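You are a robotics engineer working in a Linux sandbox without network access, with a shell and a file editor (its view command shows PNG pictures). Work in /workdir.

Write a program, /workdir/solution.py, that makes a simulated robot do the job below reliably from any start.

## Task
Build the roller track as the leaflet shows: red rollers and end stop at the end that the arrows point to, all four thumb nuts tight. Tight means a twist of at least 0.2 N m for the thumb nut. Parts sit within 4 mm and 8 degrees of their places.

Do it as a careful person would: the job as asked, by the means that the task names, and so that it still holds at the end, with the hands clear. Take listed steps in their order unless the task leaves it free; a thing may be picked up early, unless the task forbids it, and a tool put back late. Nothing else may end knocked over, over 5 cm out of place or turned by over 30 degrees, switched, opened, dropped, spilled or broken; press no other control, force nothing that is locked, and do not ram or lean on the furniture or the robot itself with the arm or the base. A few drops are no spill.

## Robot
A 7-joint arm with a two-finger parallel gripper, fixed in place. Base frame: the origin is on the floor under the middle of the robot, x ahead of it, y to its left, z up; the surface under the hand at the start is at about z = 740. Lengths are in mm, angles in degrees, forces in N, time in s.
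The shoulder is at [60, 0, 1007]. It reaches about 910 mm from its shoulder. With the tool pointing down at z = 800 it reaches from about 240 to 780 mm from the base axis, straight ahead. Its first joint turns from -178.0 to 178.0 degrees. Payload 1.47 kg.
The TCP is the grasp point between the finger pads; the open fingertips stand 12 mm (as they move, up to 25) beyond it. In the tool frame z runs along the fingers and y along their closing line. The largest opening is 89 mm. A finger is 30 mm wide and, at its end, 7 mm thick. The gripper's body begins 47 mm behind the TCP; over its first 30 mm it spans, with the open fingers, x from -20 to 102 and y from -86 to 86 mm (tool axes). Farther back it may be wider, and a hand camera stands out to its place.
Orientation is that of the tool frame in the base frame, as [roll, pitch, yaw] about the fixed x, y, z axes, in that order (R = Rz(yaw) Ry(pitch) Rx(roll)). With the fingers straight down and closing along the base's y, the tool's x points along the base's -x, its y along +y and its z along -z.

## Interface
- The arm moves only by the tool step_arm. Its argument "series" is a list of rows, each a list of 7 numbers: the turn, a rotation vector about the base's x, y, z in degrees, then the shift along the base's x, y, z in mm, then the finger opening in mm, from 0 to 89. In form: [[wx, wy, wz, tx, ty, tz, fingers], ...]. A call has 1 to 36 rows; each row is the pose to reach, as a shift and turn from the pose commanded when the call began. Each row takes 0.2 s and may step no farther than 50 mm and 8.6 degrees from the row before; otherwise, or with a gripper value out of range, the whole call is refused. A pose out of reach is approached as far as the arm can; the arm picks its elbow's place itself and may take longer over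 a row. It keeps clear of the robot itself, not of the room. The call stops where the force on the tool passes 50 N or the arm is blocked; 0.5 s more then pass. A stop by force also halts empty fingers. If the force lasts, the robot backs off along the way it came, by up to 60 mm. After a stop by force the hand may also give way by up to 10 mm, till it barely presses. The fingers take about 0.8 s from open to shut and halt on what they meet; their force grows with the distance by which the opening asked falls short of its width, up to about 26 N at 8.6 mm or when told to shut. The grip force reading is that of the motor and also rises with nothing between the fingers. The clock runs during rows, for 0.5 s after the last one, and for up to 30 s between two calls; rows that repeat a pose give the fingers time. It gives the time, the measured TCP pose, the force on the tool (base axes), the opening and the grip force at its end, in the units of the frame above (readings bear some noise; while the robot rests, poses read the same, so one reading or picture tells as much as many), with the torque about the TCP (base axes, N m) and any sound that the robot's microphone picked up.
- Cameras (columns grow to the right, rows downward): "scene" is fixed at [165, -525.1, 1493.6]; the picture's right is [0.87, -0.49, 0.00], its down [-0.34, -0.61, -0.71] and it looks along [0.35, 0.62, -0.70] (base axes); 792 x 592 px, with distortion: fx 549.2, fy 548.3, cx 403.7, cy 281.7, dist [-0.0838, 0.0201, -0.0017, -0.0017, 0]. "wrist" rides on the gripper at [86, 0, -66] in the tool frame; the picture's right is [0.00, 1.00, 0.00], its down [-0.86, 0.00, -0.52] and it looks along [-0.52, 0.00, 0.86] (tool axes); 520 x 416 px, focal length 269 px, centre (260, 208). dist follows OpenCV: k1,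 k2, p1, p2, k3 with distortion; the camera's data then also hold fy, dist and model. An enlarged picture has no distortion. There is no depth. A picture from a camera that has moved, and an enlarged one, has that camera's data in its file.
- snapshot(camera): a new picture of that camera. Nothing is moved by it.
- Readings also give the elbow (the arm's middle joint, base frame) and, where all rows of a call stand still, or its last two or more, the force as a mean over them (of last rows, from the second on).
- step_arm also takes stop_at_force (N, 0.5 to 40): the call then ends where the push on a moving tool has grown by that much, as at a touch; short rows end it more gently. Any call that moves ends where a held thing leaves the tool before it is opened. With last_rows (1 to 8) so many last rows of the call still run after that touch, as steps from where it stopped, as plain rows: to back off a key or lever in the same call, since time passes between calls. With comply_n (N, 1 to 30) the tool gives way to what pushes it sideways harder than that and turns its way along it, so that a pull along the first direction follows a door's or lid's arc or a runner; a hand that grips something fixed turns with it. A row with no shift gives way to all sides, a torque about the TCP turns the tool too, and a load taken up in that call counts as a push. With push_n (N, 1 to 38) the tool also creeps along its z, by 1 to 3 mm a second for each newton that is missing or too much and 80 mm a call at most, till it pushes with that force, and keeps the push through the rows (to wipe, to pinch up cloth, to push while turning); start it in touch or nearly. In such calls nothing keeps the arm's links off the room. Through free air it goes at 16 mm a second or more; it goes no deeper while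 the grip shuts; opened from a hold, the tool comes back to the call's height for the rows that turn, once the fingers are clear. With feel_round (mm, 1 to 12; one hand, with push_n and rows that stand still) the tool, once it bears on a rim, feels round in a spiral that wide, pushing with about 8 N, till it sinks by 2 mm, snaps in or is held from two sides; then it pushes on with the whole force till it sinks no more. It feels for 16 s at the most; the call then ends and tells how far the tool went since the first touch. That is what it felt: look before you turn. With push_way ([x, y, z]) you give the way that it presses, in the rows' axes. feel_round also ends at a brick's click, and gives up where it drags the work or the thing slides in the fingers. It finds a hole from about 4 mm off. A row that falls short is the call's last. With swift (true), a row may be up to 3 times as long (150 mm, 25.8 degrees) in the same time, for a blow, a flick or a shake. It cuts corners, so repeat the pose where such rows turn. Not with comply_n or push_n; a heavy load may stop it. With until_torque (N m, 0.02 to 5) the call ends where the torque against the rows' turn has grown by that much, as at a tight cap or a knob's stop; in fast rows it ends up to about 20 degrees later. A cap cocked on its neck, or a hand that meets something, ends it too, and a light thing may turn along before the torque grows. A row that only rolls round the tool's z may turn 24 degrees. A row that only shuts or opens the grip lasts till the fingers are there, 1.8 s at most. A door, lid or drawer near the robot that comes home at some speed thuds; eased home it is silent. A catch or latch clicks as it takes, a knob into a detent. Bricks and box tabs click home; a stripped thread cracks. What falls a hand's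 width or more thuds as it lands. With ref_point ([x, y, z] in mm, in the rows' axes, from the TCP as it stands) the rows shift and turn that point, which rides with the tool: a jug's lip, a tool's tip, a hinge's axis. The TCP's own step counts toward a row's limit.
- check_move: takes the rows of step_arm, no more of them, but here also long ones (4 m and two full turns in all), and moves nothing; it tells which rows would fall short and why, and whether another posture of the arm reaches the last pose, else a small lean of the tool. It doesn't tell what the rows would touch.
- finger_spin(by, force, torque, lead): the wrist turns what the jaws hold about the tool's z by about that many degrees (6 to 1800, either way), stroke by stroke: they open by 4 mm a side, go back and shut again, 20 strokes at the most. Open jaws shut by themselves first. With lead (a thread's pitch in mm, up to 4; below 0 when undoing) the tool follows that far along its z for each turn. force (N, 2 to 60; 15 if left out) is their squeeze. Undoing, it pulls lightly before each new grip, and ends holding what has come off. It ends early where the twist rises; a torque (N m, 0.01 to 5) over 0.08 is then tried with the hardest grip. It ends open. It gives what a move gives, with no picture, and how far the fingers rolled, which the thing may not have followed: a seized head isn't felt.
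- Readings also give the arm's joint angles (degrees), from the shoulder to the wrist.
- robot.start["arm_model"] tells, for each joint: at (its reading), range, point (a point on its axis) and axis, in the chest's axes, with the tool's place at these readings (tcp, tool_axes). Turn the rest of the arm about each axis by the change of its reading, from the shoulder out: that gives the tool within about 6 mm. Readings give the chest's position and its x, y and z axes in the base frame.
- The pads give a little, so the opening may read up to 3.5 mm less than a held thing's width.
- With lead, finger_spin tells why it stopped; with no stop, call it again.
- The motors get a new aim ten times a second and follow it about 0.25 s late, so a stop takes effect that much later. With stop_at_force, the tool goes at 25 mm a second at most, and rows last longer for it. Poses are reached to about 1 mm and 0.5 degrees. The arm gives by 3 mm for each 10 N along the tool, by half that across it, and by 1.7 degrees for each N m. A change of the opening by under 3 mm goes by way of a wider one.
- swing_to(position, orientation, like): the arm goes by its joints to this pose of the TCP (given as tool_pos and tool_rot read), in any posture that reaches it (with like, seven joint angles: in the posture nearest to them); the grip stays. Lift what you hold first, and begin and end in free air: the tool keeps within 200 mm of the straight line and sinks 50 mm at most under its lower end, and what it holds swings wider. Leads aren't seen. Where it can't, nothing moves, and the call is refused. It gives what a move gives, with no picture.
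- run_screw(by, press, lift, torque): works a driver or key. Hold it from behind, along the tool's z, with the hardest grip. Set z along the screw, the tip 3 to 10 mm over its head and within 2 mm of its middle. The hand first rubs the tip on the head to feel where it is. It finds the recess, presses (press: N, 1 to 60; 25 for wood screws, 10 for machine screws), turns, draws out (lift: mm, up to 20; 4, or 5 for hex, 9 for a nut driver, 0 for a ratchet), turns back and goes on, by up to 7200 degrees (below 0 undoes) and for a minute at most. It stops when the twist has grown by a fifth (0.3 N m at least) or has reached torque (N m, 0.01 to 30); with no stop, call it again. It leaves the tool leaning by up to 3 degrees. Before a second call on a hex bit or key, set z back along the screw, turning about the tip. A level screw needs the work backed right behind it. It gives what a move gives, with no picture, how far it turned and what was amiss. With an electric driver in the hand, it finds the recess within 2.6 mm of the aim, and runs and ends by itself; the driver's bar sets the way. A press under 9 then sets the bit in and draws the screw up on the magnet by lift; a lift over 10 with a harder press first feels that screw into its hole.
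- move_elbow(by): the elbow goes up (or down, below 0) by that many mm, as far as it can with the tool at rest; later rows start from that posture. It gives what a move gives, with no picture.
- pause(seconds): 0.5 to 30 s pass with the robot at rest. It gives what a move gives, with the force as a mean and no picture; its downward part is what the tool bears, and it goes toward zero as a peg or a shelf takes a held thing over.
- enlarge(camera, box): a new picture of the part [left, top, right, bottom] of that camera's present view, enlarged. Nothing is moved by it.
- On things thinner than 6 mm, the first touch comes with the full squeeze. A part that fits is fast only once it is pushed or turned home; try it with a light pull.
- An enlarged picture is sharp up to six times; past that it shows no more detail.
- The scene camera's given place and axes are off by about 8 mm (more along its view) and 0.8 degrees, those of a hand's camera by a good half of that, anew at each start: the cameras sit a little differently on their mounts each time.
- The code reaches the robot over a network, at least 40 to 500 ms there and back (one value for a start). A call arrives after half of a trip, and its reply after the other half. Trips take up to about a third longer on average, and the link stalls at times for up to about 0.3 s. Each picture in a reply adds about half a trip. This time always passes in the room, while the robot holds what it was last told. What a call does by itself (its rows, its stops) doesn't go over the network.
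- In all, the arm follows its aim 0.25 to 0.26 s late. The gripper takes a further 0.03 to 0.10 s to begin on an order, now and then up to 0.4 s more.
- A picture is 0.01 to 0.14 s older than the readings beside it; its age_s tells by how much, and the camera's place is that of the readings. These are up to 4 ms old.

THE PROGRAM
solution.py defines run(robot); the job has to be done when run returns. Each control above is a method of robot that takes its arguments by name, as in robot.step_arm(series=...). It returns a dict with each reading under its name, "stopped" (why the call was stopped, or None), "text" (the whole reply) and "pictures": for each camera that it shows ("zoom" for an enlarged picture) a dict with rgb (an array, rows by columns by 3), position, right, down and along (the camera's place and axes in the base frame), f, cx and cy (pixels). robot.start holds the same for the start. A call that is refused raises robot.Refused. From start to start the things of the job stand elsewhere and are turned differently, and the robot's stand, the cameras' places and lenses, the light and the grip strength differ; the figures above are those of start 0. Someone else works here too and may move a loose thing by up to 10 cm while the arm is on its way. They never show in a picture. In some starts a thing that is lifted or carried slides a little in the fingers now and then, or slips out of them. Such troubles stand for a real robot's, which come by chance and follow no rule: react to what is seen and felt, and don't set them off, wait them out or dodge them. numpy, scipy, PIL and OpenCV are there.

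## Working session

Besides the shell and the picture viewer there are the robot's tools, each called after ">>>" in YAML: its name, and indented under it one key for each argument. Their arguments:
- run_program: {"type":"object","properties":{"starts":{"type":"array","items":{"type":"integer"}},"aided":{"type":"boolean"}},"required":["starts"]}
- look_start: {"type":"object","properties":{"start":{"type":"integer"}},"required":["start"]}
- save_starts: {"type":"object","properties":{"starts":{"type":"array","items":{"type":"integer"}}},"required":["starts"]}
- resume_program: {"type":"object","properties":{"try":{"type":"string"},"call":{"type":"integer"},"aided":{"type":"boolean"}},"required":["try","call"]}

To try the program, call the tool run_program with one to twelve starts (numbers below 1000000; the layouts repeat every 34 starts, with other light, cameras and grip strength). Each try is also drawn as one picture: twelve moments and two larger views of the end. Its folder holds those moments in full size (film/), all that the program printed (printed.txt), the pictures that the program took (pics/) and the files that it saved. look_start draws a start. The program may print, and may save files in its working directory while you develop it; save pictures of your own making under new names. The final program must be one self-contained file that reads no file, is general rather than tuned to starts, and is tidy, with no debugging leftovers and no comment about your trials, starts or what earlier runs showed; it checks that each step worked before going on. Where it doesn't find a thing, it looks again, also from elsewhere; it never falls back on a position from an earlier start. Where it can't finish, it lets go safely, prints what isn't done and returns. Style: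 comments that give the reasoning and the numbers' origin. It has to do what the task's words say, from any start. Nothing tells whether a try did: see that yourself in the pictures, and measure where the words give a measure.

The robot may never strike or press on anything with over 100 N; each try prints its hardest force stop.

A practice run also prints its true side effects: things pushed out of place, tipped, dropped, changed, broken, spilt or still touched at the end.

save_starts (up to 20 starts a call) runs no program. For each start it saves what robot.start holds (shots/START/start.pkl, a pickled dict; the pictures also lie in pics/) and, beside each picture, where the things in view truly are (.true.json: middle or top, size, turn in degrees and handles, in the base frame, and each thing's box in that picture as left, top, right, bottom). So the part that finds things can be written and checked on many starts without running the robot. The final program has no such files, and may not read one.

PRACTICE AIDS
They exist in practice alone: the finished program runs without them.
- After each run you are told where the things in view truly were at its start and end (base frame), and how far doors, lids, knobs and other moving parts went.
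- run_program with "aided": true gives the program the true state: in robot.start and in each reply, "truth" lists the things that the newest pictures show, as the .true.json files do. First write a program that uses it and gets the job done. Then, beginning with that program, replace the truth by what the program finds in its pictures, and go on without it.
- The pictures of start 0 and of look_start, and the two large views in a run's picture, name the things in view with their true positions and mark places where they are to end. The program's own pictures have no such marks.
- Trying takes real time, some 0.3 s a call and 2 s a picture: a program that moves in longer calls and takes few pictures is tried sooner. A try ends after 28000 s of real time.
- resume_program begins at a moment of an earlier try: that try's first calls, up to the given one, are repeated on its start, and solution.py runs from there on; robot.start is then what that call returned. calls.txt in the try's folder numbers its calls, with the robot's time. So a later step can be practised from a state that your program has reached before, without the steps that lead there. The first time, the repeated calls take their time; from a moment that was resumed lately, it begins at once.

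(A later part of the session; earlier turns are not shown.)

```bash
cd /workdir && cat src/p3_vision.py
```

```text
# Colours as ranges of (brightness, log red/green, log green/blue), all relative to the table top,
# which takes out the light and the camera's cast.
COLOURS = {
    "grey": [((0.5, 1.3), (-0.2, 0.02), (-0.35, -0.11))],
    "black": [((0.0, 0.58), (-0.2, 0.02), (-0.35, -0.04))],
    "dark": [((0.0, 0.45), (-0.3, 0.3), (-0.4, 0.3))],
    "blue": [((0.2, 1.5), (-1.5, -0.28), (-1.2, -0.35))],
    "red": [((0.2, 1.3), (0.5, 2.0), (-0.2, 0.2))],
    "orange": [((0.35, 1.5), (0.3, 0.85), (0.22, 1.0))],
    "yellow": [((0.4, 1.7), (-0.05, 0.28), (0.4, 2.0))],
    "brass": [((0.25, 2.5), (-0.08, 0.35), (0.25, 2.0)), ((1.35, 2.5), (-0.12, 0.2), (-0.22, 0.25))],
    "white": [((1.05, 2.5), (-0.15, 0.03), (-0.3, -0.08))],
    "pale": [((0.4, 2.5), (-0.15, 0.06), (-0.32, -0.07))],
    "steel": [((0.62, 2.5), (-0.15, 0.1), (-0.3, -0.08))],
    "table": [((0.5, 1.3), (-0.07, 0.07), (-0.09, 0.13))],
    "paper": [((1.0, 2.5), (-0.15, 0.03), (-0.3, -0.05))],
}


# A part that lies any way up also shows its shaded faces.
SHADED = {"white": "pale", "steel": "pale", "grey": "pale", "paper": "pale"}
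MOUNT_SPREAD = np.array([4, 4, 5, 0.5, 0.5, 0.5])


class View:
    """One picture of the hand camera, with the mount's error taken out."""

    def __init__(self, picture, opening, eyes):
        self.eyes = eyes
        self.rgb = cv2.GaussianBlur(picture["rgb"].astype(np.float32), (0, 0), 0.7)
        self.size = np.array(self.rgb.shape[1::-1])
        self.f, self.centre = picture["f"], np.array([picture["cx"], picture["cy"]]) - 0.5
        self.given = np.eye(4)
        self.given[:3, :3] = Rotation.from_matrix(np.c_[picture["right"], picture["down"], picture["along"]]).as_matrix()
        self.given[:3, 3] = picture["position"]
        self.tool = self.given @ inv(MOUNT)
        self.opening = opening
        self.cache = {}

    @property
    def camera(self):
        return self.given @ self.eyes.mount_error

    def project(self, points):
        local = apply(inv(self.camera), points)
        return local[..., :2] / local[..., 2:].clip(1) * self.f + self.centre

    def sample(self, image, pixels, how=cv2.INTER_LINEAR):
        # OpenCV takes the places as a picture of limited width.
        count = pixels.size // 2
        rows = np.zeros((count // 512 + 1, 512, 2), np.float32)
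        rows.reshape(-1, 2)[:count] = pixels.reshape(-1, 2)
        values = cv2.remap(image, rows, None, how).reshape(-1, *image.shape[2:])
        return values[:count].reshape(pixels.shape[:-1] + image.shape[2:])

    def free(self):
        """1 where the picture shows the room, 0 at its border and on the fingers."""
        margin = 1.0 if self.eyes.calibrated else 7.0
        if ("free", margin) not in self.cache:
            mask = np.zeros(self.rgb.shape[:2], np.uint8)
            mask[4:-4, 4:-4] = 1
            for low, high in hand_boxes(self.opening):
                corners = self.project(apply(self.tool, grid(*zip(low - margin, high + margin))))
                cv2.fillConvexPoly(mask, cv2.convexHull(corners.astype(np.int32)), 0)
            self.cache["free", margin] = mask
        return self.cache["free", margin]

    def shows(self, points, others=()):
        """Which of these points are in sight, given other (shape, pose) things in the way."""
        pixels = self.project(points)
        seen = self.sample(self.free(), pixels, cv2.INTER_NEAREST) > 0
        for shape, pose in others:
            corners = self.project(apply(pose, grid(*zip(shape.low - 1, shape.high + 1))))
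            behind = seen & (pixels > corners.min(0)).all(1) & (pixels < corners.max(0)).all(1)
            if behind.any():
                back = inv(pose)
                seen[behind] = ~shape.hides(apply(back, points[behind]), apply(back, self.camera[:3, 3]), 1.0)
        return seen

    def coloured(self, colour):
        """+1 where the picture has this colour, -1 where not, 0 where nothing is seen."""
        if "tones" not in self.cache:
            ratio = (self.rgb + 8) / (self.eyes.table_colour + 8)
            logs = np.log(ratio)
            self.cache["tones"] = ratio.mean(2), logs[..., 0] - logs[..., 1], logs[..., 1] - logs[..., 2]
        if colour not in self.cache:
            hit = np.any([np.all([(tone > low) & (tone < high) for tone, (low, high) in zip(self.cache["tones"], ranges)], 0)
                          for ranges in COLOURS[colour]], 0)
            self.cache[colour] = np.where(hit, 1, -1).astype(np.float32)
        return self.cache[colour] * self.free()

    def unexplained(self, colour, things):
        """As coloured, but 0 also where one of these known things accounts for the colour."""
        votes = self.coloured(SHADED.get(colour, colour))
        for shape, pose in sorted(things, key=lambda thing: thing[0] is BASE):
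            outline = np.zeros(votes.shape, np.uint8)
            for piece in shape.pieces:
                if (apply(inv(self.camera) @ pose, piece)[:, 2] > 10).all():
                    cv2.fillConvexPoly(outline, cv2.convexHull(self.project(apply(pose, piece)).round().astype(np.int32)), 1)
            # Known things are placed to about 2 mm.
            margin = int(2 * self.f / np.linalg.norm(self.camera[:3, 3] - pose[:3, 3])) + 2
            outline = cv2.dilate(outline, np.ones((2 * margin + 1,) * 2))
            own = (outline > 0) & (votes > 0) & (self.coloured(SHADED.get(shape.colour, shape.colour)) > 0)
            if shape is BASE and own.any():
                # The plate, which comes last, has the tint of steel but is darker.
                brightness = self.cache["tones"][0]
                own &= brightness < 1.2 * np.percentile(brightness[own], 65)
            votes[own] = 0
        return votes

    def on_level(self, pixel, z):
        """Where a pixel's ray meets a level plane."""
        ray = self.camera[:3, :3] @ np.r_[(pixel - self.centre) / self.f, 1]
        return self.camera[:3, 3] + ray * (z - self.camera[2, 3]) / ray[2]

    def grain(self, blur):
        """Edge direction as a doubled angle, of length near 1 on any clear edge, dark or bright."""
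        blur = max(0.6, round(blur * 2) / 2)
        if blur not in self.cache:
            smooth = cv2.GaussianBlur(self.rgb, (0, 0), blur)
            level = smooth.mean(2, keepdims=True) + 25
            gy, gx = (g / level for g in np.gradient(smooth, axis=(0, 1)))
            xx, yy, xy = (gx * gx).sum(2), (gy * gy).sum(2), (gx * gy).sum(2)
            faint = (0.07 / np.hypot(blur, 1)) ** 2
            self.cache[blur] = (np.dstack([xx - yy, 2 * xy]) / (xx + yy + faint)[..., None]).astype(np.float32)
        return self.cache[blur]

    def edge_offsets(self, pixels, normals, reach):
        """Distance along each normal to the clearest near edge, and whether there is one."""
        steps = np.arange(-int(reach) - 3, int(reach) + 4)
        along = normals[:, ::-1] * (-1, 1)
        across = steps[None, :, None] * normals[:, None]
        profile = np.mean([self.sample(self.rgb, (pixels + side * along)[:, None] + across, cv2.INTER_CUBIC)
                           for side in (-1, 0, 1)], 0)
        slope = np.linalg.norm(profile[:, 2:] - profile[:, :-2], axis=2)
        contrast = (slope / (profile[:, 1:-1].mean(2) + 25))[:, 1:-1]
        peak = (slope[:, 1:-1] >= slope[:, 2:]) & (slope[:, 1:-1] > slope[:, :-2]) & (contrast > 0.05)
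        score = peak * contrast.clip(max=0.5) ** 0.7 * np.exp(-0.5 * (steps[2:-2] / (0.6 * reach)) ** 2)
        rows, best = np.arange(len(pixels)), score.argmax(1)
        before, at, after = (slope[rows, best + i] for i in range(3))
        return steps[best + 2] + 0.5 * (before - after) / np.minimum(before - 2 * at + after, -1e-6), score[rows, best] > 0


class Trace:
    """The edges of one shape that one view can see."""

    def __init__(self, view, shape, pose, others=(), offset=np.eye(4)):
        self.view = view
        eye = apply(inv(pose @ offset), view.camera[:3, 3])
        points = shape.contour(eye)
        keep = view.shows(apply(pose @ offset, points), others)
        if shape is not LEAFLET:
            keep &= ~shape.hides(points, eye, -0.3)
        self.points, self.tangents = apply(offset, points[keep]), shape.edges[keep, 3:6] @ offset[:3, :3].T

    def linear(self, pose):
        """Pixels, edge normals, pixels per mm, and how the pixels move with the part and the camera."""
        into = inv(self.view.camera) @ pose
        local = apply(into, self.points)
        depth = local[:, 2:].clip(1)
        scale = self.view.f / depth
        by_local = np.zeros((len(local), 2, 3))
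        by_local[:, 0, 0] = by_local[:, 1, 1] = 1
        by_local[:, :, 2] = -local[:, :2] / depth
        by_local *= scale[..., None]
        by_shift = by_local @ into[:3, :3]
        by_part = np.concatenate([by_shift, np.radians(np.cross(self.points[:, None], by_shift))], 2)
        by_camera = -np.concatenate([by_local, np.radians(np.cross(local[:, None], by_local))], 2)
        tangents = np.einsum("nij,nj->ni", by_shift, self.tangents)
        normals = tangents[:, ::-1] * (-1, 1) / (np.linalg.norm(tangents, axis=1, keepdims=True) + 1e-9)
        return local[:, :2] * scale + self.view.centre, normals, np.median(scale), by_part, by_camera

    def agreement(self, pose, moves, blur_mm):
        """Summed agreement of model and picture edges for each small move of the part."""
        pixels, normals, scale, by_part, _ = self.linear(pose)
        grain = self.view.sample(self.view.grain(blur_mm * scale), pixels + np.einsum("nij,mj->mni", by_part, moves))
        return grain[..., 0] @ (normals[:, 0] ** 2 - normals[:, 1] ** 2) + grain[..., 1] @ (2 * normals.prod(1))


def traces_of(views, shape, pose, others):
    """The traces of a shape, or of a rigid group given as a list of (shape, offset)."""
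    group = shape if isinstance(shape, list) else [(shape, np.eye(4))]
    traces = []
    for i, (member, offset) in enumerate(group):
        rest = list(others) + [(other, pose @ place) for j, (other, place) in enumerate(group) if j != i]
        traces += [Trace(view, member, pose, rest, offset) for view in views]
    return [trace for trace in traces if len(trace.points) >= 8]


def moved(pose, move):
    return pose @ frame(move[:3], move[3:])


def search(views, shape, pose, spans, others=(), step=1.5):
    """The best pose on a grid of shifts (mm) and turns (degrees) about the part's own axes."""
    traces = traces_of(views, shape, pose, others)
    if not traces:
        return pose
    turn_step = np.degrees(1.3 * step / max(np.abs(t.points).max() for t in traces))
    axes = [np.linspace(-span, span, 2 * int(np.ceil(span / size)) + 1)
            for span, size in zip(spans, [step] * 3 + [turn_step] * 3)]
    moves = np.stack(np.meshgrid(*axes), -1).reshape(-1, 6)
    score = np.concatenate([sum(t.agreement(pose, some, 0.5 * step) for t in traces)
                            for some in np.array_split(moves, len(moves) // 2000 + 1)])
    return moved(pose, moves[score.argmax()])


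def refine(views, shape, pose, freedom, others=(), reaches=(2.5, 1.5, 1.0, 0.7), mount_freedom=0.0):
    """Robust least squares of model edges on picture edges.

    Freedom is how far each of the part's six moves may be expected to go; mount_freedom the same
    for the camera on its mount. Reaches are the distances in mm within which edges are sought.
    """
    spread = np.maximum(np.r_[freedom, np.broadcast_to(mount_freedom, 6)], 1e-4)
    total = np.zeros(12)
    eyes = views[0].eyes
    for reach in reaches:
        rows, gaps, widths = [], [], []
        for trace in traces_of(views, shape, pose, others):
            pixels, normals, scale, by_part, by_camera = trace.linear(pose)
            width = max(reach * scale, 2.0)
            offsets, found = trace.view.edge_offsets(pixels, normals, width)
            # An edge is placed to about 0.4 pixels, and the model is true to about 0.2 mm.
            noise = np.hypot(0.4, 0.2 * scale)
            rows.append(np.einsum("ni,nij->nj", normals, np.concatenate([by_part, by_camera], 2))[found] / noise)
            gaps.append(offsets[found] / noise)
            widths.append(np.full(found.sum(), 0.4 * width / noise))
        if not rows:
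            break
        rows, gaps, widths = np.vstack(rows), np.concatenate(gaps), np.concatenate(widths)
        step = np.zeros(12)
        for _ in range(5):
            # Neighbouring samples share their errors, so ten count as one.
            weights = 0.1 / (1 + ((gaps - rows @ step) / widths) ** 2) ** 2
            step = np.linalg.solve(rows.T @ (weights[:, None] * rows) + np.diag(spread ** -2.0),
                                   rows.T @ (weights * gaps) - total / spread ** 2)
        total += step
        pose = moved(pose, step[:6])
        if np.any(mount_freedom):
            eyes.mount_error = moved(eyes.mount_error, step[6:])
    return pose


def edge_score(views, shape, pose, others=(), blur=0.3):
    """Near 1 where all the edges in sight are in the pictures, near 0 where they are not."""
    traces = traces_of(views, shape, pose, others)
    return float(sum(t.agreement(pose, np.zeros((1, 6)), blur)[0] for t in traces) / max(1, sum(len(t.points) for t in traces)))


def evidence(views, shape, pose, others):
    """As edge_score, but summed, so that of two good fits the one that explains more edges wins."""
    traces = traces_of(views, shape, pose, others)
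    return sum(t.agreement(pose, np.zeros((1, 6)), 0.3)[0] - 0.3 * len(t.points) for t in traces)


def judge(views, shape, pose, others=()):
    """How well edges and colour agree with the part being there (each up to 1), and the share in sight."""
    core = apply(pose, shape.core)
    seen = np.array([view.shows(core, others) for view in views])
    colour = SHADED[shape.colour] if shape is BRIDGE and tilt_of(pose) > 10 else shape.colour
    colours = np.array([view.sample(view.coloured(colour), view.project(core)) for view in views])
    return edge_score(views, shape, pose, others), float((colours[seen] > 0).sum() / max(1, seen.sum())), float(seen.any(0).mean())


def blobs(views, shape, rest, centre, radius, most):
    """Poses, best first, at which the part's outline covers its colour and little else.

    Rest is the part's pose lying at the origin's x and y. The pictures are mapped onto the level of
    the part's middle, where its outline has its true size.
    """
    cell = 3.0
    core = apply(rest, shape.core)
    xs, ys = (np.arange(c - radius, c + radius, cell) for c in centre[:2])
    plane = grid(xs, ys, [core[:, 2].mean()]).reshape(len(xs), len(ys), 3)
    maps = np.array([view.sample(view.coloured(shape.colour), view.project(plane)) for view in views])
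    level = maps.sum(0) / np.maximum(np.abs(maps).sum(0), 1)
    corners = apply(rest, shape.hull if shape is not LEAFLET else grid([-210, 210], [0, 60], [0]))[:, :2]
    low, high = corners.min(0), corners.max(0)
    if shape in ROLLERS:
        low[0], high[0] = -36, 36
    half = int(np.linalg.norm(np.maximum(-low, high) + 14) / cell) + 1
    cells = grid(*[np.arange(-half, half + 1) * cell] * 2, [0])
    if shape is LEAFLET:
        yaws = np.arange(-126, -53, 3)
    elif shape in ROUND:
        yaws = [0]
    else:
        yaws = np.arange(0, 180, 2.5 if high[0] > 100 else 6)
    scores = []
    for yaw in yaws:
        local = apply(flat(0, 0, 0, -yaw), cells)[:, :2]
        outside = np.maximum(low - local, local - high).max(1)
        if len(yaws) == 1:
            outside = np.linalg.norm(local, axis=1) - high[0]
        inner, outer = outside < -1.5, (outside > 5) & (outside < 14)
        if shape is LEAFLET:
            outer &= local[:, 1] < 15
        kernel = (inner / inner.sum() - outer / outer.sum()) / 2
        scores.append(cv2.filter2D(level, -1, kernel.reshape(2 * half + 1, -1), borderType=cv2.BORDER_CONSTANT))
    scores = np.array(scores)
    best, which = scores.max(0), scores.argmax(0)
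    poses = []
    while len(poses) < most and best.max() > 0.25:
        i, j = np.unravel_index(best.argmax(), best.shape)
        spot = flat(xs[i], ys[j], 0, yaws[which[i, j]])
        poses.append(spot @ rest)
        near = np.abs(apply(inv(spot), plane)[..., :2])
        best[(near < (0.8 * (high - low)).clip(20)).all(2)] = 0
    return poses


def cloud(views, shape, spot, floor, things, allowed):
    """The lump of space near a spot that has the part's colour from all sides."""
    size = np.linalg.norm(shape.high - shape.low)
    cell, half = (2.0 if shape in ROUND else 3.0), 0.6 * size + 35
    axes = [np.arange(c - half, c + half, cell) for c in spot[:2]] + [np.arange(floor + 1, floor + 110, cell)]
    points = grid(*axes)
    # Black tells nothing against a part: it may be a hole in it, or its rubber pad.
    maps = [view.unexplained(shape.colour, things) for view in views]
    maps = [np.where(view.coloured("dark") > 0, votes.clip(0), votes) for view, votes in zip(views, maps)]
    votes = np.array([view.sample(votes, view.project(points), cv2.INTER_NEAREST) for view, votes in zip(views, maps)])
    likely = np.flatnonzero(((votes > 0).sum(0) >= 2) & allowed(points))
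    votes = votes[:, likely] * [view.shows(points[likely], things) for view in views]
    solid = np.zeros(len(points), bool)
    solid[likely] = (votes > 0).sum(0) - 2.5 * (votes < 0).sum(0) > 1.2
    solid = solid.reshape([len(axis) for axis in axes])
    lumps = (ndimage.label(ndimage.binary_dilation(solid, iterations=2))[0] * solid).ravel()
    # Voxels count the more, the more views agree on them and the nearer they are to the spot.
    weights = np.zeros(len(points))
    weights[likely] = votes.sum(0).clip(0) ** 2 * np.exp(-2 * (np.linalg.norm((points[likely] - spot)[:, :2], axis=1) / half) ** 2)
    return points[lumps == np.bincount(lumps, weights, minlength=2)[1:].argmax() + 1]


def evened(shape, pose):
    """The same pose of a turned part, spun about its axis so that its x is level and its z highest."""
    axes = pose[:3, :3].copy()
    if shape in ROLLERS:
        axes[:, 1] = np.cross((0, 0, 1), axes[:, 0])
        axes[:, 2] = np.cross(axes[:, 0], axes[:, 1])
    elif shape in ROUND and np.abs(axes[:2, 2]).max() > 1e-3:
        axes[:, 0] = np.cross((0, 0, 1), axes[:, 2])
        axes[:, 1] = np.cross(axes[:, 2], axes[:, 0])
    pose = pose.copy()
    pose[:3, :3] = axes / np.linalg.norm(axes, axis=0)
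    return pose


def slid(views, shape, pose, spans, others, step=2):
    """As search, but the part stays level: spans are along it, across it and about the vertical."""
    level = flat(*pose[:3, 3], yaw_of(pose))
    group = [(shape, inv(level) @ pose)]
    return search(views, group, level, (*spans[:2], 0, 0, 0, spans[2]), others, step) @ group[0][1]


def strands(lump, radius):
    """The two straight strands of this radius that fill a lump best, where it is more than one part."""
    some = np.random.default_rng(0).permutation(lump)[:1500]
    ways = np.diff(some, axis=0)
    ways /= np.linalg.norm(ways, axis=1, keepdims=True)
    near = np.linalg.norm(np.cross(some - some[1:, None], ways[:, None]), axis=2) < radius
    first = near[near.sum(1).argmax()]
    second = near[(near & ~first).sum(1).argmax()]
    return [some[first], some[second]] if (second & ~first).mean() > 0.2 else []


def first_guesses(views, shape, lump, others, floor):
    """Rough poses in a lump: the part on each face, on the table or the plate, and the best leaning ones."""
    middle, centred = lump.mean(0), frame(-(shape.low + shape.high) / 2)
    long = shape in (RAIL, BAR)
    if shape in ROUND:
        # Directions of the axis about 20 degrees apart, in a spiral over the sphere.
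        tilts = np.degrees(np.arccos(np.linspace(1, -1, 100)))
        leaning = [flat(*middle, 137.5 * i) @ frame(turn=(tilt, 0, 0)) @ centred for i, tilt in enumerate(tilts)]
        leaning = [search(views, shape, pose, (6, 6, 6, 0, 0, 0), others, 2) for pose in leaning]
        lying, spans = [flat(*middle) @ frame(turn=(tilt, 0, 0)) @ centred for tilt in (0, 180)], (9, 9, 0)
    elif shape in ROLLERS:
        # On top of other rollers only a bit of this one may stand out, which tells no direction.
        lying, spans = [flat(*middle, yaw) for yaw in range(0, 180, 10)], (15, 15, 4)
        leaning = [search(views, shape, pose @ frame(turn=(0, dip, 0)), (30, 9, 15, 0, 0, 0), others, 3)
                   for pose in lying for dip in range(-36, 37, 12)]
    else:
        # Seen mostly from above, a lump is smeared upward; so its direction is taken from the plan.
        way = np.linalg.eigh(np.cov(lump[:, :2].T))[1][:, -1]
        along = (lump - middle)[:, :2] @ way
        rise = np.polyfit(along, lump[:, 2], 1)[0]
        middle = middle + np.r_[way, rise] * np.percentile(along, (1, 99)).mean()
        level = flat(*middle, np.degrees(np.arctan2(way[1], way[0])))
        slope = frame(turn=(0, -np.degrees(np.arctan(rise)), 0))
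        rolls = [frame(turn=(roll, 0, 0)) @ centred for roll in range(0, 360, 15)]
        leaning = [search(views, shape, level @ slope @ roll, (0, 7, 7, 0, 2, 2) if long else (7, 7, 7, 0, 6, 6), others, 2.5)
                   for roll in rolls]
        if long:
            leaning = [search(views, shape, pose, (20, 0, 0, 0, 0, 0), others, 2.5) for pose in leaning]
        lying, spans = [level @ roll for roll in rolls[::6]], (20, 13, 2.5) if long else (9, 9, 6)
    lying = [slid(views, shape, raised(pose, height - apply(pose, shape.hull)[:, 2].min()), spans, others)
             for pose in lying for height in (floor, floor + PLATE_TOP)]
    return [pose for poses, most in ((lying, 5), (leaning, 7))
            for pose in sorted(poses, key=lambda pose: -edge_score(views, shape, pose, others, 1.0))[:most]]


def fit_anyhow(views, shape, lump, others, floor):
    """The part's pose in a lump of its colour, whichever way up it lies."""
    def merit(pose):
        """Of like fits, the likelier one lies on a face, and neither floats nor reaches into anything."""
        support = min([apply(pose, shape.hull)[:, 2].min() - floor] + [clearance(shape, pose, *other, 5) for other in others])
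        odds = (1 if -3 < support < 4 else 0.8) * (1 if np.abs(pose[2, :3]).max() > 0.998 else 0.85)
        score = evidence(views, shape, pose, others)
        return score - (1 - odds) * abs(score)

    fits = []
    freedom = (4, 4, 4, 8 * (shape not in ROLLERS), 8, 8 * (shape not in ROUND))
    # The two rails, or the two bars, may lie across each other in one lump.
    lumps = [lump] + (strands(lump, 0.6 * shape.high[2]) if shape in (RAIL, BAR) else [])
    log("  lumps", [len(l) for l in lumps])  #dbg
    for pose in [pose for lump in lumps for pose in first_guesses(views, shape, lump, others, floor)]:
        pose = refine(views, shape, pose, freedom, others, (3, 2))
        if shape in (RAIL, BAR):
            pose = search(views, shape, pose, (40, 0, 0, 0, 0, 0), others)
        fits.append(evened(shape, refine(views, shape, pose, freedom, others)))
    log("  fits", [(round(tilt_of(p)), round(merit(p)), round(evidence(views, shape, p, others)), round(edge_score(views, shape, p, others), 2)) for p in fits])  #dbg
    pose = max(fits, key=merit)
    if shape is RAIL:
        # A rail fits nearly as well some notches along.
        pose = max((refine(views, shape, pose @ flat(i * NOTCH_PITCH, 0, 0), freedom, others) for i in range(-3, 4)), key=merit)
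    return pose


def along_arrows(views, base):
    """The base's pose, turned if need be so that its x runs the way the arrows point."""
    barbs = grid([33, 35, 37, 39], [-70.3, -60.7, 60.7, 70.3], [PLATE_TOP])
    ways = [base, base @ flat(0, 0, 0, 180)]
    yellow = [sum(view.sample(view.coloured("yellow"), view.project(apply(way, barbs))).sum() for view in views)
              for way in ways]
    log("arrows", yellow)  #dbg
    return ways[int(np.argmax(yellow))]


class Eyes:
    def __init__(self):
        self.mount_error = np.eye(4)
        self.calibrated = False
        self.table_colour = None

    def learn_table_colour(self, views, table):
        """The table is the commonest colour on the work surface in front of the robot."""
        points = grid(np.arange(400, 760, 6), np.arange(-450, 450, 6), [table])
        colours = np.vstack([view.sample(view.rgb, view.project(points))[view.shows(points)] for view in views])
        tones = -np.diff(np.log(colours + 8), axis=1)
        counts, a, b = np.histogram2d(*tones.T, bins=np.arange(-1, 1, 0.02))
        i, j = np.unravel_index(cv2.GaussianBlur(counts, (0, 0), 1).argmax(), counts.shape)
        self.table_colour = np.median(colours[np.linalg.norm(tones - (a[i] + 0.01, b[j] + 0.01), axis=1) < 0.04], 0)

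    def calibrate(self, views, base):
        """Finds the camera's error on its mount, and the base's pose, from views of the base.

        The error shifts the base by up to 15 mm in a picture, more than lies between neighbouring
        edges. So each view is first fitted alone, and these fits give the start for the joint one.
        """
        marks = grid([-120, 0, 120], [-60, 60], [PLATE_TOP])
        seen = []
        for view in views:
            alone = search([view], BASE, base, (18, 18, 12, 0, 0, 2), step=3)
            alone = refine([view], BASE, alone, (5, 5, 5, 1, 1, 1), reaches=(4, 3, 2, 1.5))
            seen.append(view.project(apply(alone, marks)))

        def misfit(x):
            self.mount_error = frame(x[4:7], x[7:])
            points = apply(base @ flat(*x[:4]), marks)
            gaps = [(view.project(points) - pixels).ravel() * 250 / view.f for view, pixels in zip(views, seen)]
            return np.r_[np.concatenate(gaps), x[2] / 3, x[4:] / MOUNT_SPREAD]

        x = least_squares(misfit, np.zeros(10), loss="soft_l1").x
        self.mount_error = frame(x[4:7], x[7:])
        return refine(views, BASE, base @ flat(*x[:4]), (5, 5, 1, 0, 0, 1), reaches=(2.5, 2, 1.5, 1, 0.7, 0.7),
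                      mount_freedom=MOUNT_SPREAD)
```

```bash
cd /workdir && cat dev/exam_all.py; (OMP_NUM_THREADS=1 nohup python3 dev/exam_all.py 028 > /tmp/ex028.txt 2>&1 &) ; (OMP_NUM_THREADS=1 nohup python3 dev/exam_all.py 030 032 > /tmp/ex030.txt 2>&1 &) ; cat src/p4_arm.py
```

```text
import sys; sys.path.insert(0,'/workdir/dev')
from core import *
import core, glob, io, contextlib, multiprocessing as mp
def cases(run):
    c=None
    for f in sorted(glob.glob('/workdir/runs/%s/state_*.pkl'%run)):
        n=int(f[-8:-4])
        try: job,extra=load_state(f,None)
        except Exception as e: continue
        if c is None: c=calls('/workdir/runs/'+run)
        if extra is None:
            if not(run[:3]=='027' and n>30 and c[n][0]=='enlarge' and job.loose): continue
            part=job.loose.pop(); extra=part.shape, apply(part.pose,(part.shape.low+part.shape.high)/2)+(5,-5,5), 4
        shape,spot,k=extra[:3]
        idx=[i for i in range(n+1) if c[i][0]=='enlarge'][-k:]
        truth=sum([c[i-1][2].get('truth') or [] for i in idx],[])
        yield n,job,shape,spot,[View(c[i][2]['pictures']['zoom'],88.7,job.eyes) for i in idx],truth
def one(run):
    out=[]; seen=set()
    for n,job,shape,spot,views,truth in cases(run):
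        key=(shape.name,*(spot/25).round())
        if run[:3]!='027' and key in seen: continue
        seen.add(key); DEV['truth']=truth
        if len(out)>11: break
        others=job.things(); t=time.time()
        lump=cloud(views,shape,spot,TABLE,job.scenery(),job.over_table)
        if len(lump)<20: continue
        with contextlib.redirect_stdout(io.StringIO()) as b: pose=fit_anyhow(views,shape,lump,others,TABLE)
        e,c,_=judge(views,shape,pose,others); err=error(shape,pose); ok=convincing(shape,e,c)
        good=np.abs(err[:2]).max()<3.5 and (abs(tilt_of(pose)-err[-1])<5 or shape in ROLLERS)
        tag='ok' if ok and good else 'nan' if np.isnan(err[0]) else 'WRONG' if ok else 'rejected' if not good else 'MISSED'
        out.append('%s %s:%d %s %d e%.2f c%.2f tilt %.0f err %s %.0fs'%(tag,run,n,shape.name,len(lump),e,c,tilt_of(pose),err,time.time()-t)+('\n      '+b.getvalue().strip() if tag in('WRONG','MISSED') else ''))
    return out
if __name__=='__main__':
    runs=[d.split('/')[-1] for a in sys.argv[1:] for d in sorted(glob.glob('/workdir/runs/%s*'%a))]
    with mp.Pool(2) as p:
        for out in p.imap(one,runs):
            for l in out: print(l,flush=True)
class Trouble(Exception):
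    """A step went wrong in a way that a fresh look and another go may mend."""


class Arm:
    def __init__(self, robot):
        self.robot, self.reading = robot, robot.start
        self.kinematics = Kinematics(robot.start)
        self.opening = 89
        # Rows count from the commanded pose. The arm lands about 0.5 mm beside it, anew with each
        # move, so goals are measured from the aim: making up for the last miss would add a second.
        self.aim = self.pose

    @property
    def pose(self):
        pose = frame(self.reading["tool_pos"])
        pose[:3, :3] = Rotation.from_euler("xyz", self.reading["tool_rot"], degrees=True).as_matrix()
        return pose

    @property
    def width(self):
        return self.reading["grip_width"]

    def rows(self, rows, openings=None, **options):
        """Runs rows of (turn, shift); tells whether they ran to their end."""
        openings = openings or [self.opening] * len(rows)
        self.reading = self.robot.step_arm(series=np.c_[rows, openings].astype(float).tolist(), **options)
        self.opening = openings[-1]
        goal = frame(turn=rows[-1][:3]) @ self.aim
        goal[:3, 3] = self.aim[:3, 3] + rows[-1][3:]
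        return self.arrived(goal)

    def arrived(self, goal):
        done = not self.reading["stopped"] and "out of reach" not in self.reading["text"]
        self.aim = goal if done else self.pose
        return done

    def move(self, goal, step=40.0, **options):
        """A straight move, in rows of at most this many mm."""
        turn, shift = turn_of(goal @ inv(self.aim)), goal[:3, 3] - self.aim[:3, 3]
        count = int(np.clip(np.ceil(max(np.linalg.norm(shift) / step, np.linalg.norm(turn) / 8)), 1, 36))
        return self.rows([np.r_[turn, shift] * (i + 1) / count for i in range(count)], **options)

    def roll(self, by, step=23.5, **options):
        """Turns the tool about its own axis, clockwise as seen from above."""
        count = int(np.ceil(abs(by) / step))
        return self.rows([np.r_[self.aim[:3, 2] * by * (i + 1) / count, 0, 0, 0] for i in range(count)], **options)

    def feel_in(self):
        """Feels round for a hole and pushes down into it."""
        self.rows([np.zeros(6)] * 4, push_n=12, feel_round=3, push_way=[0, 0, -1])

    def regrip(self, by, sink, opening):
        """Opens, rolls the tool back and shuts again, all in one call."""
        count = int(np.ceil(abs(by) / 23.5))
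        shares = [0, *np.arange(1, count + 1) / max(count, 1), 1]
        return self.rows([np.r_[self.aim[:3, 2] * by, 0, 0, -sink] * share for share in shares], [opening] * (count + 1) + [0])

    def twist(self, pose):
        """How far the wrist is rolled, clockwise, from the middle of its range."""
        x, y = pose[:2, 3] - self.kinematics.shoulder[:2]
        return (np.degrees(np.arctan2(y, x)) - yaw_of(pose) + 180) % 360 - 180

    def swing(self, start, joints, goal):
        """Goes from one posture to another with the joints turning evenly."""
        angles = Rotation.from_matrix(goal[:3, :3]).as_euler("xyz", degrees=True)
        try:
            self.reading = self.robot.swing_to(position=goal[:3, 3].tolist(), orientation=angles.tolist(), like=joints.tolist())
        except self.robot.Refused:
            # The robot plans no swing to some leaning poses; the same way can be gone in straight bits.
            return all(self.move(pose) for pose in self.kinematics.way(start, joints, 15)[1:-1] + [goal])
        # The arm follows its aim 0.25 s late, and a picture may be 0.14 s old.
        time.sleep(0.4)
        return self.arrived(goal)

    def fingers(self, opening):
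        if opening != self.opening:
            self.opening = opening
            self.rows([np.zeros(6)])

    def within_reach(self, pose, most=200):
        """The pose, drawn toward the shoulder as far as the arm needs, and its joint angles."""
        for pull in range(0, most + 1, 10):
            joints = self.kinematics.posture(self.drawn_in(pose, pull))
            if joints is not None:
                return self.drawn_in(pose, pull), joints
        return None, None

    def drawn_in(self, pose, by):
        way = self.kinematics.shoulder[:2] - pose[:2, 3]
        return flat(*way * by / np.linalg.norm(way), 0) @ pose
```

```bash
cd /workdir && cat src/p5_bench.py
```

```text
TABLE = 740.0
COUNTS = {RAIL: 2, BAR: 2, BRAKE: 2, PLAIN: 6, STOP: 1, BRIDGE: 1, SENSOR: 1, NUT: 4}
# A part can't leave its seat once one of these is mounted.
HELD_BY = {RAIL: {PLAIN, BRAKE}, PLAIN: {BAR}, BRAKE: {BAR}, BAR: {NUT}, NUT: {NUT}}
RACK_HEIGHT = 19.0
VANTAGES = ((520, 0), (640, 0), (480, 70))  # x and yaw of a row of pictures from above
STAND = 260.0  # the robot's own stand lies within this of its axis
CELL = 5
CELLS = grid(np.arange(250, 850, CELL), np.arange(-600, 700, CELL), [TABLE]).reshape(120, 260, 3)


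def convincing(shape, edges, colour):
    """From afar the round, shiny rollers show few of their edges but all of their colour."""
    return edges > 0.48 and colour > 0.4 or shape in ROLLERS and edges > max(0.24, 0.64 - colour / 2)


class Part:
    def __init__(self, shape, pose, seat=None):
        self.shape, self.pose, self.seat = shape, pose, seat


class Bench:
    """What is known of the table: the track so far, the loose parts, and what stands around them."""

    def __init__(self, robot):
        self.robot, self.arm, self.eyes = robot, Arm(robot), Eyes()
        self.base = None
        self.fixtures, self.loose = [], []
        self.mounted = []  # poses in the base's frame
        self.held = None  # pose in the tool's frame
        self.bare = np.zeros(CELLS.shape[:2], bool)  # cells in which the table top has been seen
        self.failed = []  # tool poses at which the fingers got no hold
        self.tried = collections.Counter()  # how often each kind of pinch has been used
        self.laid = collections.defaultdict(list)  # where each kind of part has been set down

    def track(self):
        return [(BASE, np.eye(4))] + [(part.shape, part.pose) for part in self.mounted]

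    def placed(self, base):
        return [(shape, base @ place) for shape, place in self.track()]

    def things(self, but=None):
        track = [] if self.base is None else self.placed(self.base)
        return track + [(part.shape, part.pose) for part in self.loose if part is not but]

    def scenery(self):
        """All that is known to show a part's colour."""
        return self.things() + [(ARROWS, self.base), (STUDS, self.base)] + [thing for thing in self.fixtures if thing[0] is LEAFLET]

    def missing(self, shape):
        return COUNTS[shape] - sum(part.shape is shape for part in self.loose + self.mounted)

    def room(self, tool, opening, held=None, but=None, enough=15.0, ground=True):
        """Least distance of the hand, and of what it holds, from all things; the ground is table and plate."""
        bodies = [(hand(opening), tool)] + ([(held.shape, tool @ held.pose)] if held else [])
        least = min([enough] + [apply(pose, shape.hull)[:, 2].min() - TABLE for shape, pose in bodies if ground])
        for body, (shape, pose) in itertools.product(bodies, self.things(but) + self.fixtures):
            least = clearance(*body, STUDS if shape is BASE and not ground else shape, pose, least)
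        return least

    def spurned(self, tool):
        return any(distance < 8 and angle < 12 for distance, angle in (gap(tool, old) for old in self.failed))

    def look(self, at=None, zoom=2.0):
        """A picture of the hand camera; with a point given, an enlarged one about that point."""
        view = View(self.robot.snapshot(camera="wrist")["pictures"]["wrist"], self.arm.width, self.eyes)
        if at is None:
            return [view]
        half = view.size / zoom / 2
        centre = np.clip(view.project(at), half, view.size - half)
        picture = self.robot.enlarge(camera="wrist", box=np.r_[centre - half, centre + half].tolist())["pictures"]["zoom"]
        return [view, View(picture, self.arm.width, self.eyes)]

    def lowest(self, tool):
        points = apply(tool, hand(self.arm.opening).hull)
        if self.held:
            points = np.vstack([points, apply(tool @ self.held.pose, self.held.shape.hull)])
        return points[:, 2].min()

    def above(self, tool, level):
        """The pose raised until all that the arm carries is so high over the table, and within reach."""
        return self.arm.within_reach(raised(tool, max(0, TABLE + level - self.lowest(tool))))

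    def swing_room(self, a, b):
        return min(self.room(pose, self.arm.opening, self.held) for pose in self.arm.kinematics.way(a, b, 4))

    def travel(self, goal):
        """Brings the hand over the goal by the lowest clear way."""
        arm, here = self.arm, self.arm.aim
        # A swing turns the joints evenly. Where a long part would sweep the leaflet, it goes by way
        # of a pose nearer the robot.
        for level, detour in itertools.product((80, 100, 125, 150, 200, 280), (0, 70, 140)):
            stops = [self.above(here, level), self.above(goal, level)]
            if self.lowest(here) > TABLE + level - 3:
                stops[0] = here, np.array(arm.reading["joint angles"])
            if any(pose is None for pose, _ in stops):
                continue
            if detour:
                middle = arm.kinematics.forward((stops[0][1] + stops[1][1]) / 2)[0]
                stops.insert(1, self.above(arm.drawn_in(middle, detour), level))
            if stops[1][0] is not None and all(self.swing_room(a[1], b[1]) >= 12 for a, b in zip(stops, stops[1:])):
                break
        else:
            raise Trouble("no clear way")
        log("travel", level, detour, stops[-1][0][:3, 3], yaw_of(stops[-1][0]))  #dbg
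        self.rise(stops[0][0])
        for (_, start), (pose, joints) in zip(stops, stops[1:]):
            if not arm.swing(start, joints, pose):
                raise Trouble("stopped on the way")

    def rise(self, goal):
        if gap(goal, self.arm.pose)[0] > 3 and not self.arm.move(goal, 25):
            raise Trouble("stopped on the way up")

    def view_from(self, point, yaw, distance, slant):
        """Takes the camera to look at a point, if the arm can get it there."""
        pose, _ = self.arm.within_reach(aimed(point, yaw, distance, slant), 120)
        if pose is None or self.room(pose, self.arm.opening, enough=30) < 30:
            return False
        self.travel(pose)
        return True

    def overview(self, x, yaw):
        self.arm.fingers(89)
        sides = (330, 0, -330) if self.arm.pose[1, 3] > 0 else (-330, 0, 330)
        views = [self.look()[0] for y in sides if self.view_from((x, y, TABLE), yaw, 490, 0)]
        if self.eyes.table_colour is None:
            self.eyes.learn_table_colour(views, TABLE)
        for view in views:
            self.bare |= view.sample(view.coloured("table"), view.project(CELLS), cv2.INTER_NEAREST) > 0
        return views

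    def over_table(self, points, margin=10):
        """Which points lie over the table top, whose outline is that of the bare cells seen."""
        patches, _ = ndimage.label(ndimage.binary_opening(self.bare, iterations=2))
        top = np.isin(patches, patches[self.bare & (np.linalg.norm(CELLS - self.base[:3, 3], axis=2) < 250)]) & (patches > 0)
        sides = ConvexHull(CELLS[top][:, :2]).equations
        inside = np.ones(len(points), bool)
        for *normal, offset in sides:
            inside &= points[:, :2] @ normal + offset < margin
        return inside

    def settle(self, views, shape, pose, others=(), slack=1.0):
        """Fits a part that lies near this pose, at this height and the same way up."""
        long = shape.high[0] > 100
        turn = 0 if shape in ROUND else 2.5 if long else 6
        spans = np.array([(40 if shape is RAIL else 15) if long else 9, 7 + 6 * (shape.high[1] > 50), turn])
        pose = slid(views, shape, pose, spans * slack, others)
        level = flat(*pose[:3, 3], yaw_of(pose))
        group = [(shape, inv(level) @ pose)]
        return refine(views, group, level, (5, 5, 0.5, 0, 0, turn), others) @ group[0][1]

    def find_track(self, views):
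        """Finds the base in pictures from above; what is known already stands unless they tell otherwise."""
        known = [] if self.base is None else [self.base]
        fits = []
        for pose in known + blobs(views, BASE, flat(0, 0, TABLE), (560, 0), 500, 3):
            if known and gap(pose, self.base)[1] > 90:
                pose = pose @ flat(0, 0, 0, 180)
            pose = search(views, self.track(), pose, (15, 13, 0, 0, 0, 3), step=2)
            pose = refine(views, self.track(), pose, (5, 5, 0.5, 0, 0, 2.5))
            # The base fits with a score of 0.4 to 0.6, anything else with under 0.2.
            score = edge_score(views, self.track(), pose)
            if np.linalg.norm(pose[:2, 3]) > STAND and score > 0.28:
                fits.append((score, pose))
        log("track", [(round(score, 2), pose[:2, 3].round().tolist()) for score, pose in fits])  #dbg
        if fits:
            pose = max(fits, key=lambda fit: fit[0])[1]
            if not known or gap(pose, self.base)[0] > 3 or gap(pose, self.base)[1] > 1:
                self.base = pose
        return bool(fits)

    def first_look(self):
        """Finds the leaflet and the base, sets the camera right by the base, and finds the parts."""
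        views = []
        for vantage in VANTAGES:
            views += self.overview(*vantage)
            for pose in blobs(views, LEAFLET, flat(0, 0, TABLE), (700, 0), 420, 1):
                pose = self.settle(views, LEAFLET, pose)
                self.fixtures = [(LEAFLET, pose), (SPOOLS, pose)]
            if self.find_track(views) and self.fixtures:
                break
        if self.base is None:
            raise Trouble("the base is not to be seen")
        middle, close = self.base[:3, 3] + (0, 0, 20), []
        for yaw, distance, slant in ((-90, 330, 5), (-110, 220, 35), (0, 260, -5), (110, 220, 35), (90, 330, 5)):
            if self.view_from(middle, yaw, distance, slant):
                close += self.look(middle)
        if len(close) < 4:
            raise Trouble("the base can't be looked at from near by")
        for _ in range(2):
            self.base = along_arrows(close, self.eyes.calibrate(close, self.base))
        self.eyes.calibrated = True
        log("base", self.base[:3, 3], yaw_of(self.base), judge(close, BASE, self.base), len(close), self.eyes.mount_error[:3, 3], turn_of(self.eyes.mount_error))  #dbg
        self.take_stock(views)

    def take_stock(self, views):
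        """Finds the parts as they are laid out; where two claim one spot, the better fit has it."""
        found, track = [], self.things()
        for shape, count in COUNTS.items():
            for pose in blobs(views, shape, flat(0, 0, TABLE + RACK_HEIGHT * (shape in ROLLERS)), self.base[:2, 3], 620, count + 5):
                pose = self.settle(views, shape, pose, track)
                edges, colour, _ = judge(views, shape, pose, track)
                log("  cand", shape.name, pose[:3, 3], edges, colour, error(shape, pose))  #dbg
                # The kit lies round its base; like things farther off belong to other work.
                far = (np.linalg.norm(pose[:2, 3] - self.base[:2, 3]) / 800) ** 2
                if convincing(shape, edges, colour) and np.linalg.norm(pose[:2, 3]) > STAND:
                    found.append((edges + 0.3 * colour - far, Part(shape, pose)))
        for _, part in sorted(found, key=lambda entry: -entry[0]):
            if self.missing(part.shape) and all(clearance(part.shape, part.pose, *thing, 1) > -3 for thing in self.things()):
                self.loose.append(part)
        self.find_rack()
        log("stock", [(part.shape.name, error(part.shape, part.pose)[:2].round().tolist()) for part in self.loose])  #dbg

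    def find_rack(self):
        """The rack lies along the row of the rollers."""
        row = np.float32([part.pose[:2, 3] for part in self.loose if part.shape in ROLLERS])
        if len(row) > 4:
            dx, dy, x, y = cv2.fitLine(row, cv2.DIST_L1, 0, 0.01, 0.001).ravel()
            along = (row - (x, y)) @ (dx, dy)
            line = flat(x, y, TABLE, np.degrees(np.arctan2(dy, dx)))
            self.fixtures.append((RACK, line @ flat((along.min() + along.max()) / 2, 0, 0)))

    def confirm(self, views, part):
        """Whether these pictures leave a loose part where it was thought to be."""
        others = self.things(part)
        pose = self.settle(views, part.shape, part.pose, others, 0.3)
        edges, colour, seen = judge(views, part.shape, pose, others)
        log("  confirm", part.shape.name, edges, colour, seen, gap(pose, part.pose))  #dbg
        return seen < 0.5 or convincing(part.shape, edges, colour) and gap(pose, part.pose)[0] < 5

    def leads(self, views, shape, near):
        """Spots with a fair patch of the part's colour that no known thing accounts for; nearest first."""
        spots, things = [], self.scenery()
        size = np.sort(shape.high - shape.low)
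        for view in views:
            patches = cv2.morphologyEx(np.uint8(view.unexplained(shape.colour, things) > 0), cv2.MORPH_OPEN, np.ones((3, 3)))
            _, _, stats, middles = cv2.connectedComponentsWithStats(patches)
            scale = view.f / (view.camera[2, 3] - TABLE)
            for area, middle in zip(stats[1:, 4] / scale ** 2 / (size[1] * size[2]), middles[1:]):
                spot = view.on_level(middle, TABLE + 25)
                if 0.12 < area < 4 and all(fixture.distance(apply(inv(pose), [spot]))[0] > 0 for fixture, pose in self.fixtures):
                    spots.append((*spot, np.linalg.norm(spot[:2] - near[:2]) + 150 * abs(np.log(area))))
        spots = np.array(sorted(spots, key=lambda spot: spot[3])).reshape(-1, 4)[:, :3]
        return spots[self.over_table(spots)]

    def examine(self, shape, spot):
        """Looks at a spot from all round; returns the pose of the part there, if there is one."""
        distance, zoom = (210, 2.2) if shape in ROUND else (340, 1.3) if shape in (RAIL, BAR) else (270, 1.8)
        views = []
        for ways in (((0, 5), (-90, 5)), ((-120, 35), (-90, 35), (-60, 35)), ((0, 35), (0, 20)), ((120, 35), (90, 35), (60, 35))):
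            # Near tall things the hand has to stay farther off, and the picture is enlarged more.
            for farther, (yaw, slant) in itertools.product((1, 1.25, 1.5), ways):
                if self.view_from(spot, yaw, distance * farther, slant):
                    views.append(self.look(spot, zoom * farther)[1])
                    break
        if len(views) < 2:
            return None
        others = self.things()
        save_state(self, (shape, spot, len(views)))  #dbg
        lump = cloud(views, shape, spot, TABLE, self.scenery(), self.over_table)
        if len(lump) < 20:
            log("examine", shape.name, spot, "nothing")  #dbg
            return None
        pose = fit_anyhow(views, shape, lump, others, TABLE)
        edges, colour, _ = judge(views, shape, pose, others)
        log("examine", shape.name, spot, len(views), len(lump), edges, colour, pose[:3, 3], tilt_of(pose), error(shape, pose))  #dbg
        keep(views, [(shape, pose)], 4)  #dbg
        return self.bedded(shape, pose) if edges > 0.33 and convincing(shape, edges, colour) else None

    def bedded(self, shape, pose):
        """The pose, set exactly on a face and on the table or the plate where the fit is near to that."""
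        axis = np.abs(pose[2, :3]).argmax()
        up = pose[:3, axis] * np.sign(pose[2, axis])
        # A small part shows its tilt only to about 5 degrees, and a long one its slope to about 0.5.
        if up[2] < np.cos(np.radians(5)) or abs(pose[2, 0]) * shape.high[0] > 1.5:
            return pose
        pose = pose @ frame(turn=pose[:3, :3].T @ np.degrees(np.cross(up, (0, 0, 1))))
        height = apply(pose, shape.hull)[:, 2].min() - self.base[2, 3]
        return next((raised(pose, level - height) for level in (0, PLATE_TOP) if abs(level - height) < 2), pose)

    def seek(self, views, shape, near, tried):
        """Adds the missing parts of a kind to the loose ones; spots already tried are passed over."""
        for _ in range(self.missing(shape) + 3):
            fresh = [spot for spot in self.leads(views, shape, near) if all(np.linalg.norm(spot - old) > 30 for old in tried)]
            log("leads", shape.name, [spot[:2].round().tolist() for spot in fresh[:6]])  #dbg
            if not fresh:
                return
            pose = self.examine(shape, fresh[0])
            if pose is None:
                tried.append(fresh[0])
            else:
                self.loose.append(Part(shape, pose))
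            if not self.missing(shape):
                return

    def survey(self, near, wanted):
        """Checks all that is known against new pictures and seeks what is missing, the wanted kinds hardest."""
        tried = {shape: [] for shape in COUNTS}
        for turn, vantage in enumerate(VANTAGES):
            views = self.overview(*vantage)
            if not turn:
                self.find_track(views)
                self.loose = [part for part in self.loose if self.confirm(views, part)]
            for shape in filter(self.missing, wanted if turn else COUNTS):
                self.seek(views, shape, near, tried[shape])
            if not any(map(self.missing, wanted)):
                return

    def fit_track(self, views, others=()):
        """The base's pose in these pictures; the camera's own place is only known to 0.3 mm."""
        return refine(views, self.track(), self.base, (1, 1, 0.5, 0, 0, 0.4), others, reaches=(2, 1.5, 1, 0.7))

    def inspect(self):
        """Looks the track over from near by; parts that have left their seats count as missing."""
        views = []
        for x, yaw in ((-70, -90), (70, -90), (0, 60)):
            spot = apply(self.base, (x, 0, BAR_TOP))
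            if self.view_from(spot, yaw, 270, 10):
                views += self.look(spot, 1.5)[1:]
        if len(views) < 2:
            raise Trouble("the track can't be looked at")
        loose = [(part.shape, part.pose) for part in self.loose]
        base = refine(views, self.track(), self.base, (2, 2, 0.3, 0, 0, 1), loose, reaches=(3, 2, 1.5, 1))
        log("inspect", edge_score(views, self.track(), base, loose), error(BASE, base))  #dbg
        if edge_score(views, self.track(), base, loose) < 0.35:
            raise Trouble("the track is not where it was")
        self.base = base
        kinds = {part.shape for part in self.mounted}
        for part in [part for part in self.mounted if not kinds & HELD_BY.get(part.shape, set())]:
            self.mounted.remove(part)
            if self.sits(views, part.shape, part.seat):
                self.mounted.append(part)
        keep(views, self.things(), 4)  #dbg

    def sits(self, views, shape, seat):
        """The part as mounted if these pictures show it at its seat, else None."""
        freedom = (2, 2, 1, 0, 0.5, 1 * (shape not in ROUND))
        pose = refine(views, shape, self.base @ seat, freedom, self.things())
        edges, colour, _ = judge(views, shape, pose, self.things())
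        log("seated", shape.name, edges, colour, (inv(self.base @ seat) @ pose)[:3, 3], turn_of(inv(self.base @ seat) @ pose), "err", error(shape, pose))  #dbg
        # The task allows 4 mm; a picture is good to about 1.
        return Part(shape, inv(self.base) @ pose, seat) if edges > 0.4 and gap(self.base @ seat, pose)[0] < 3 else None
```

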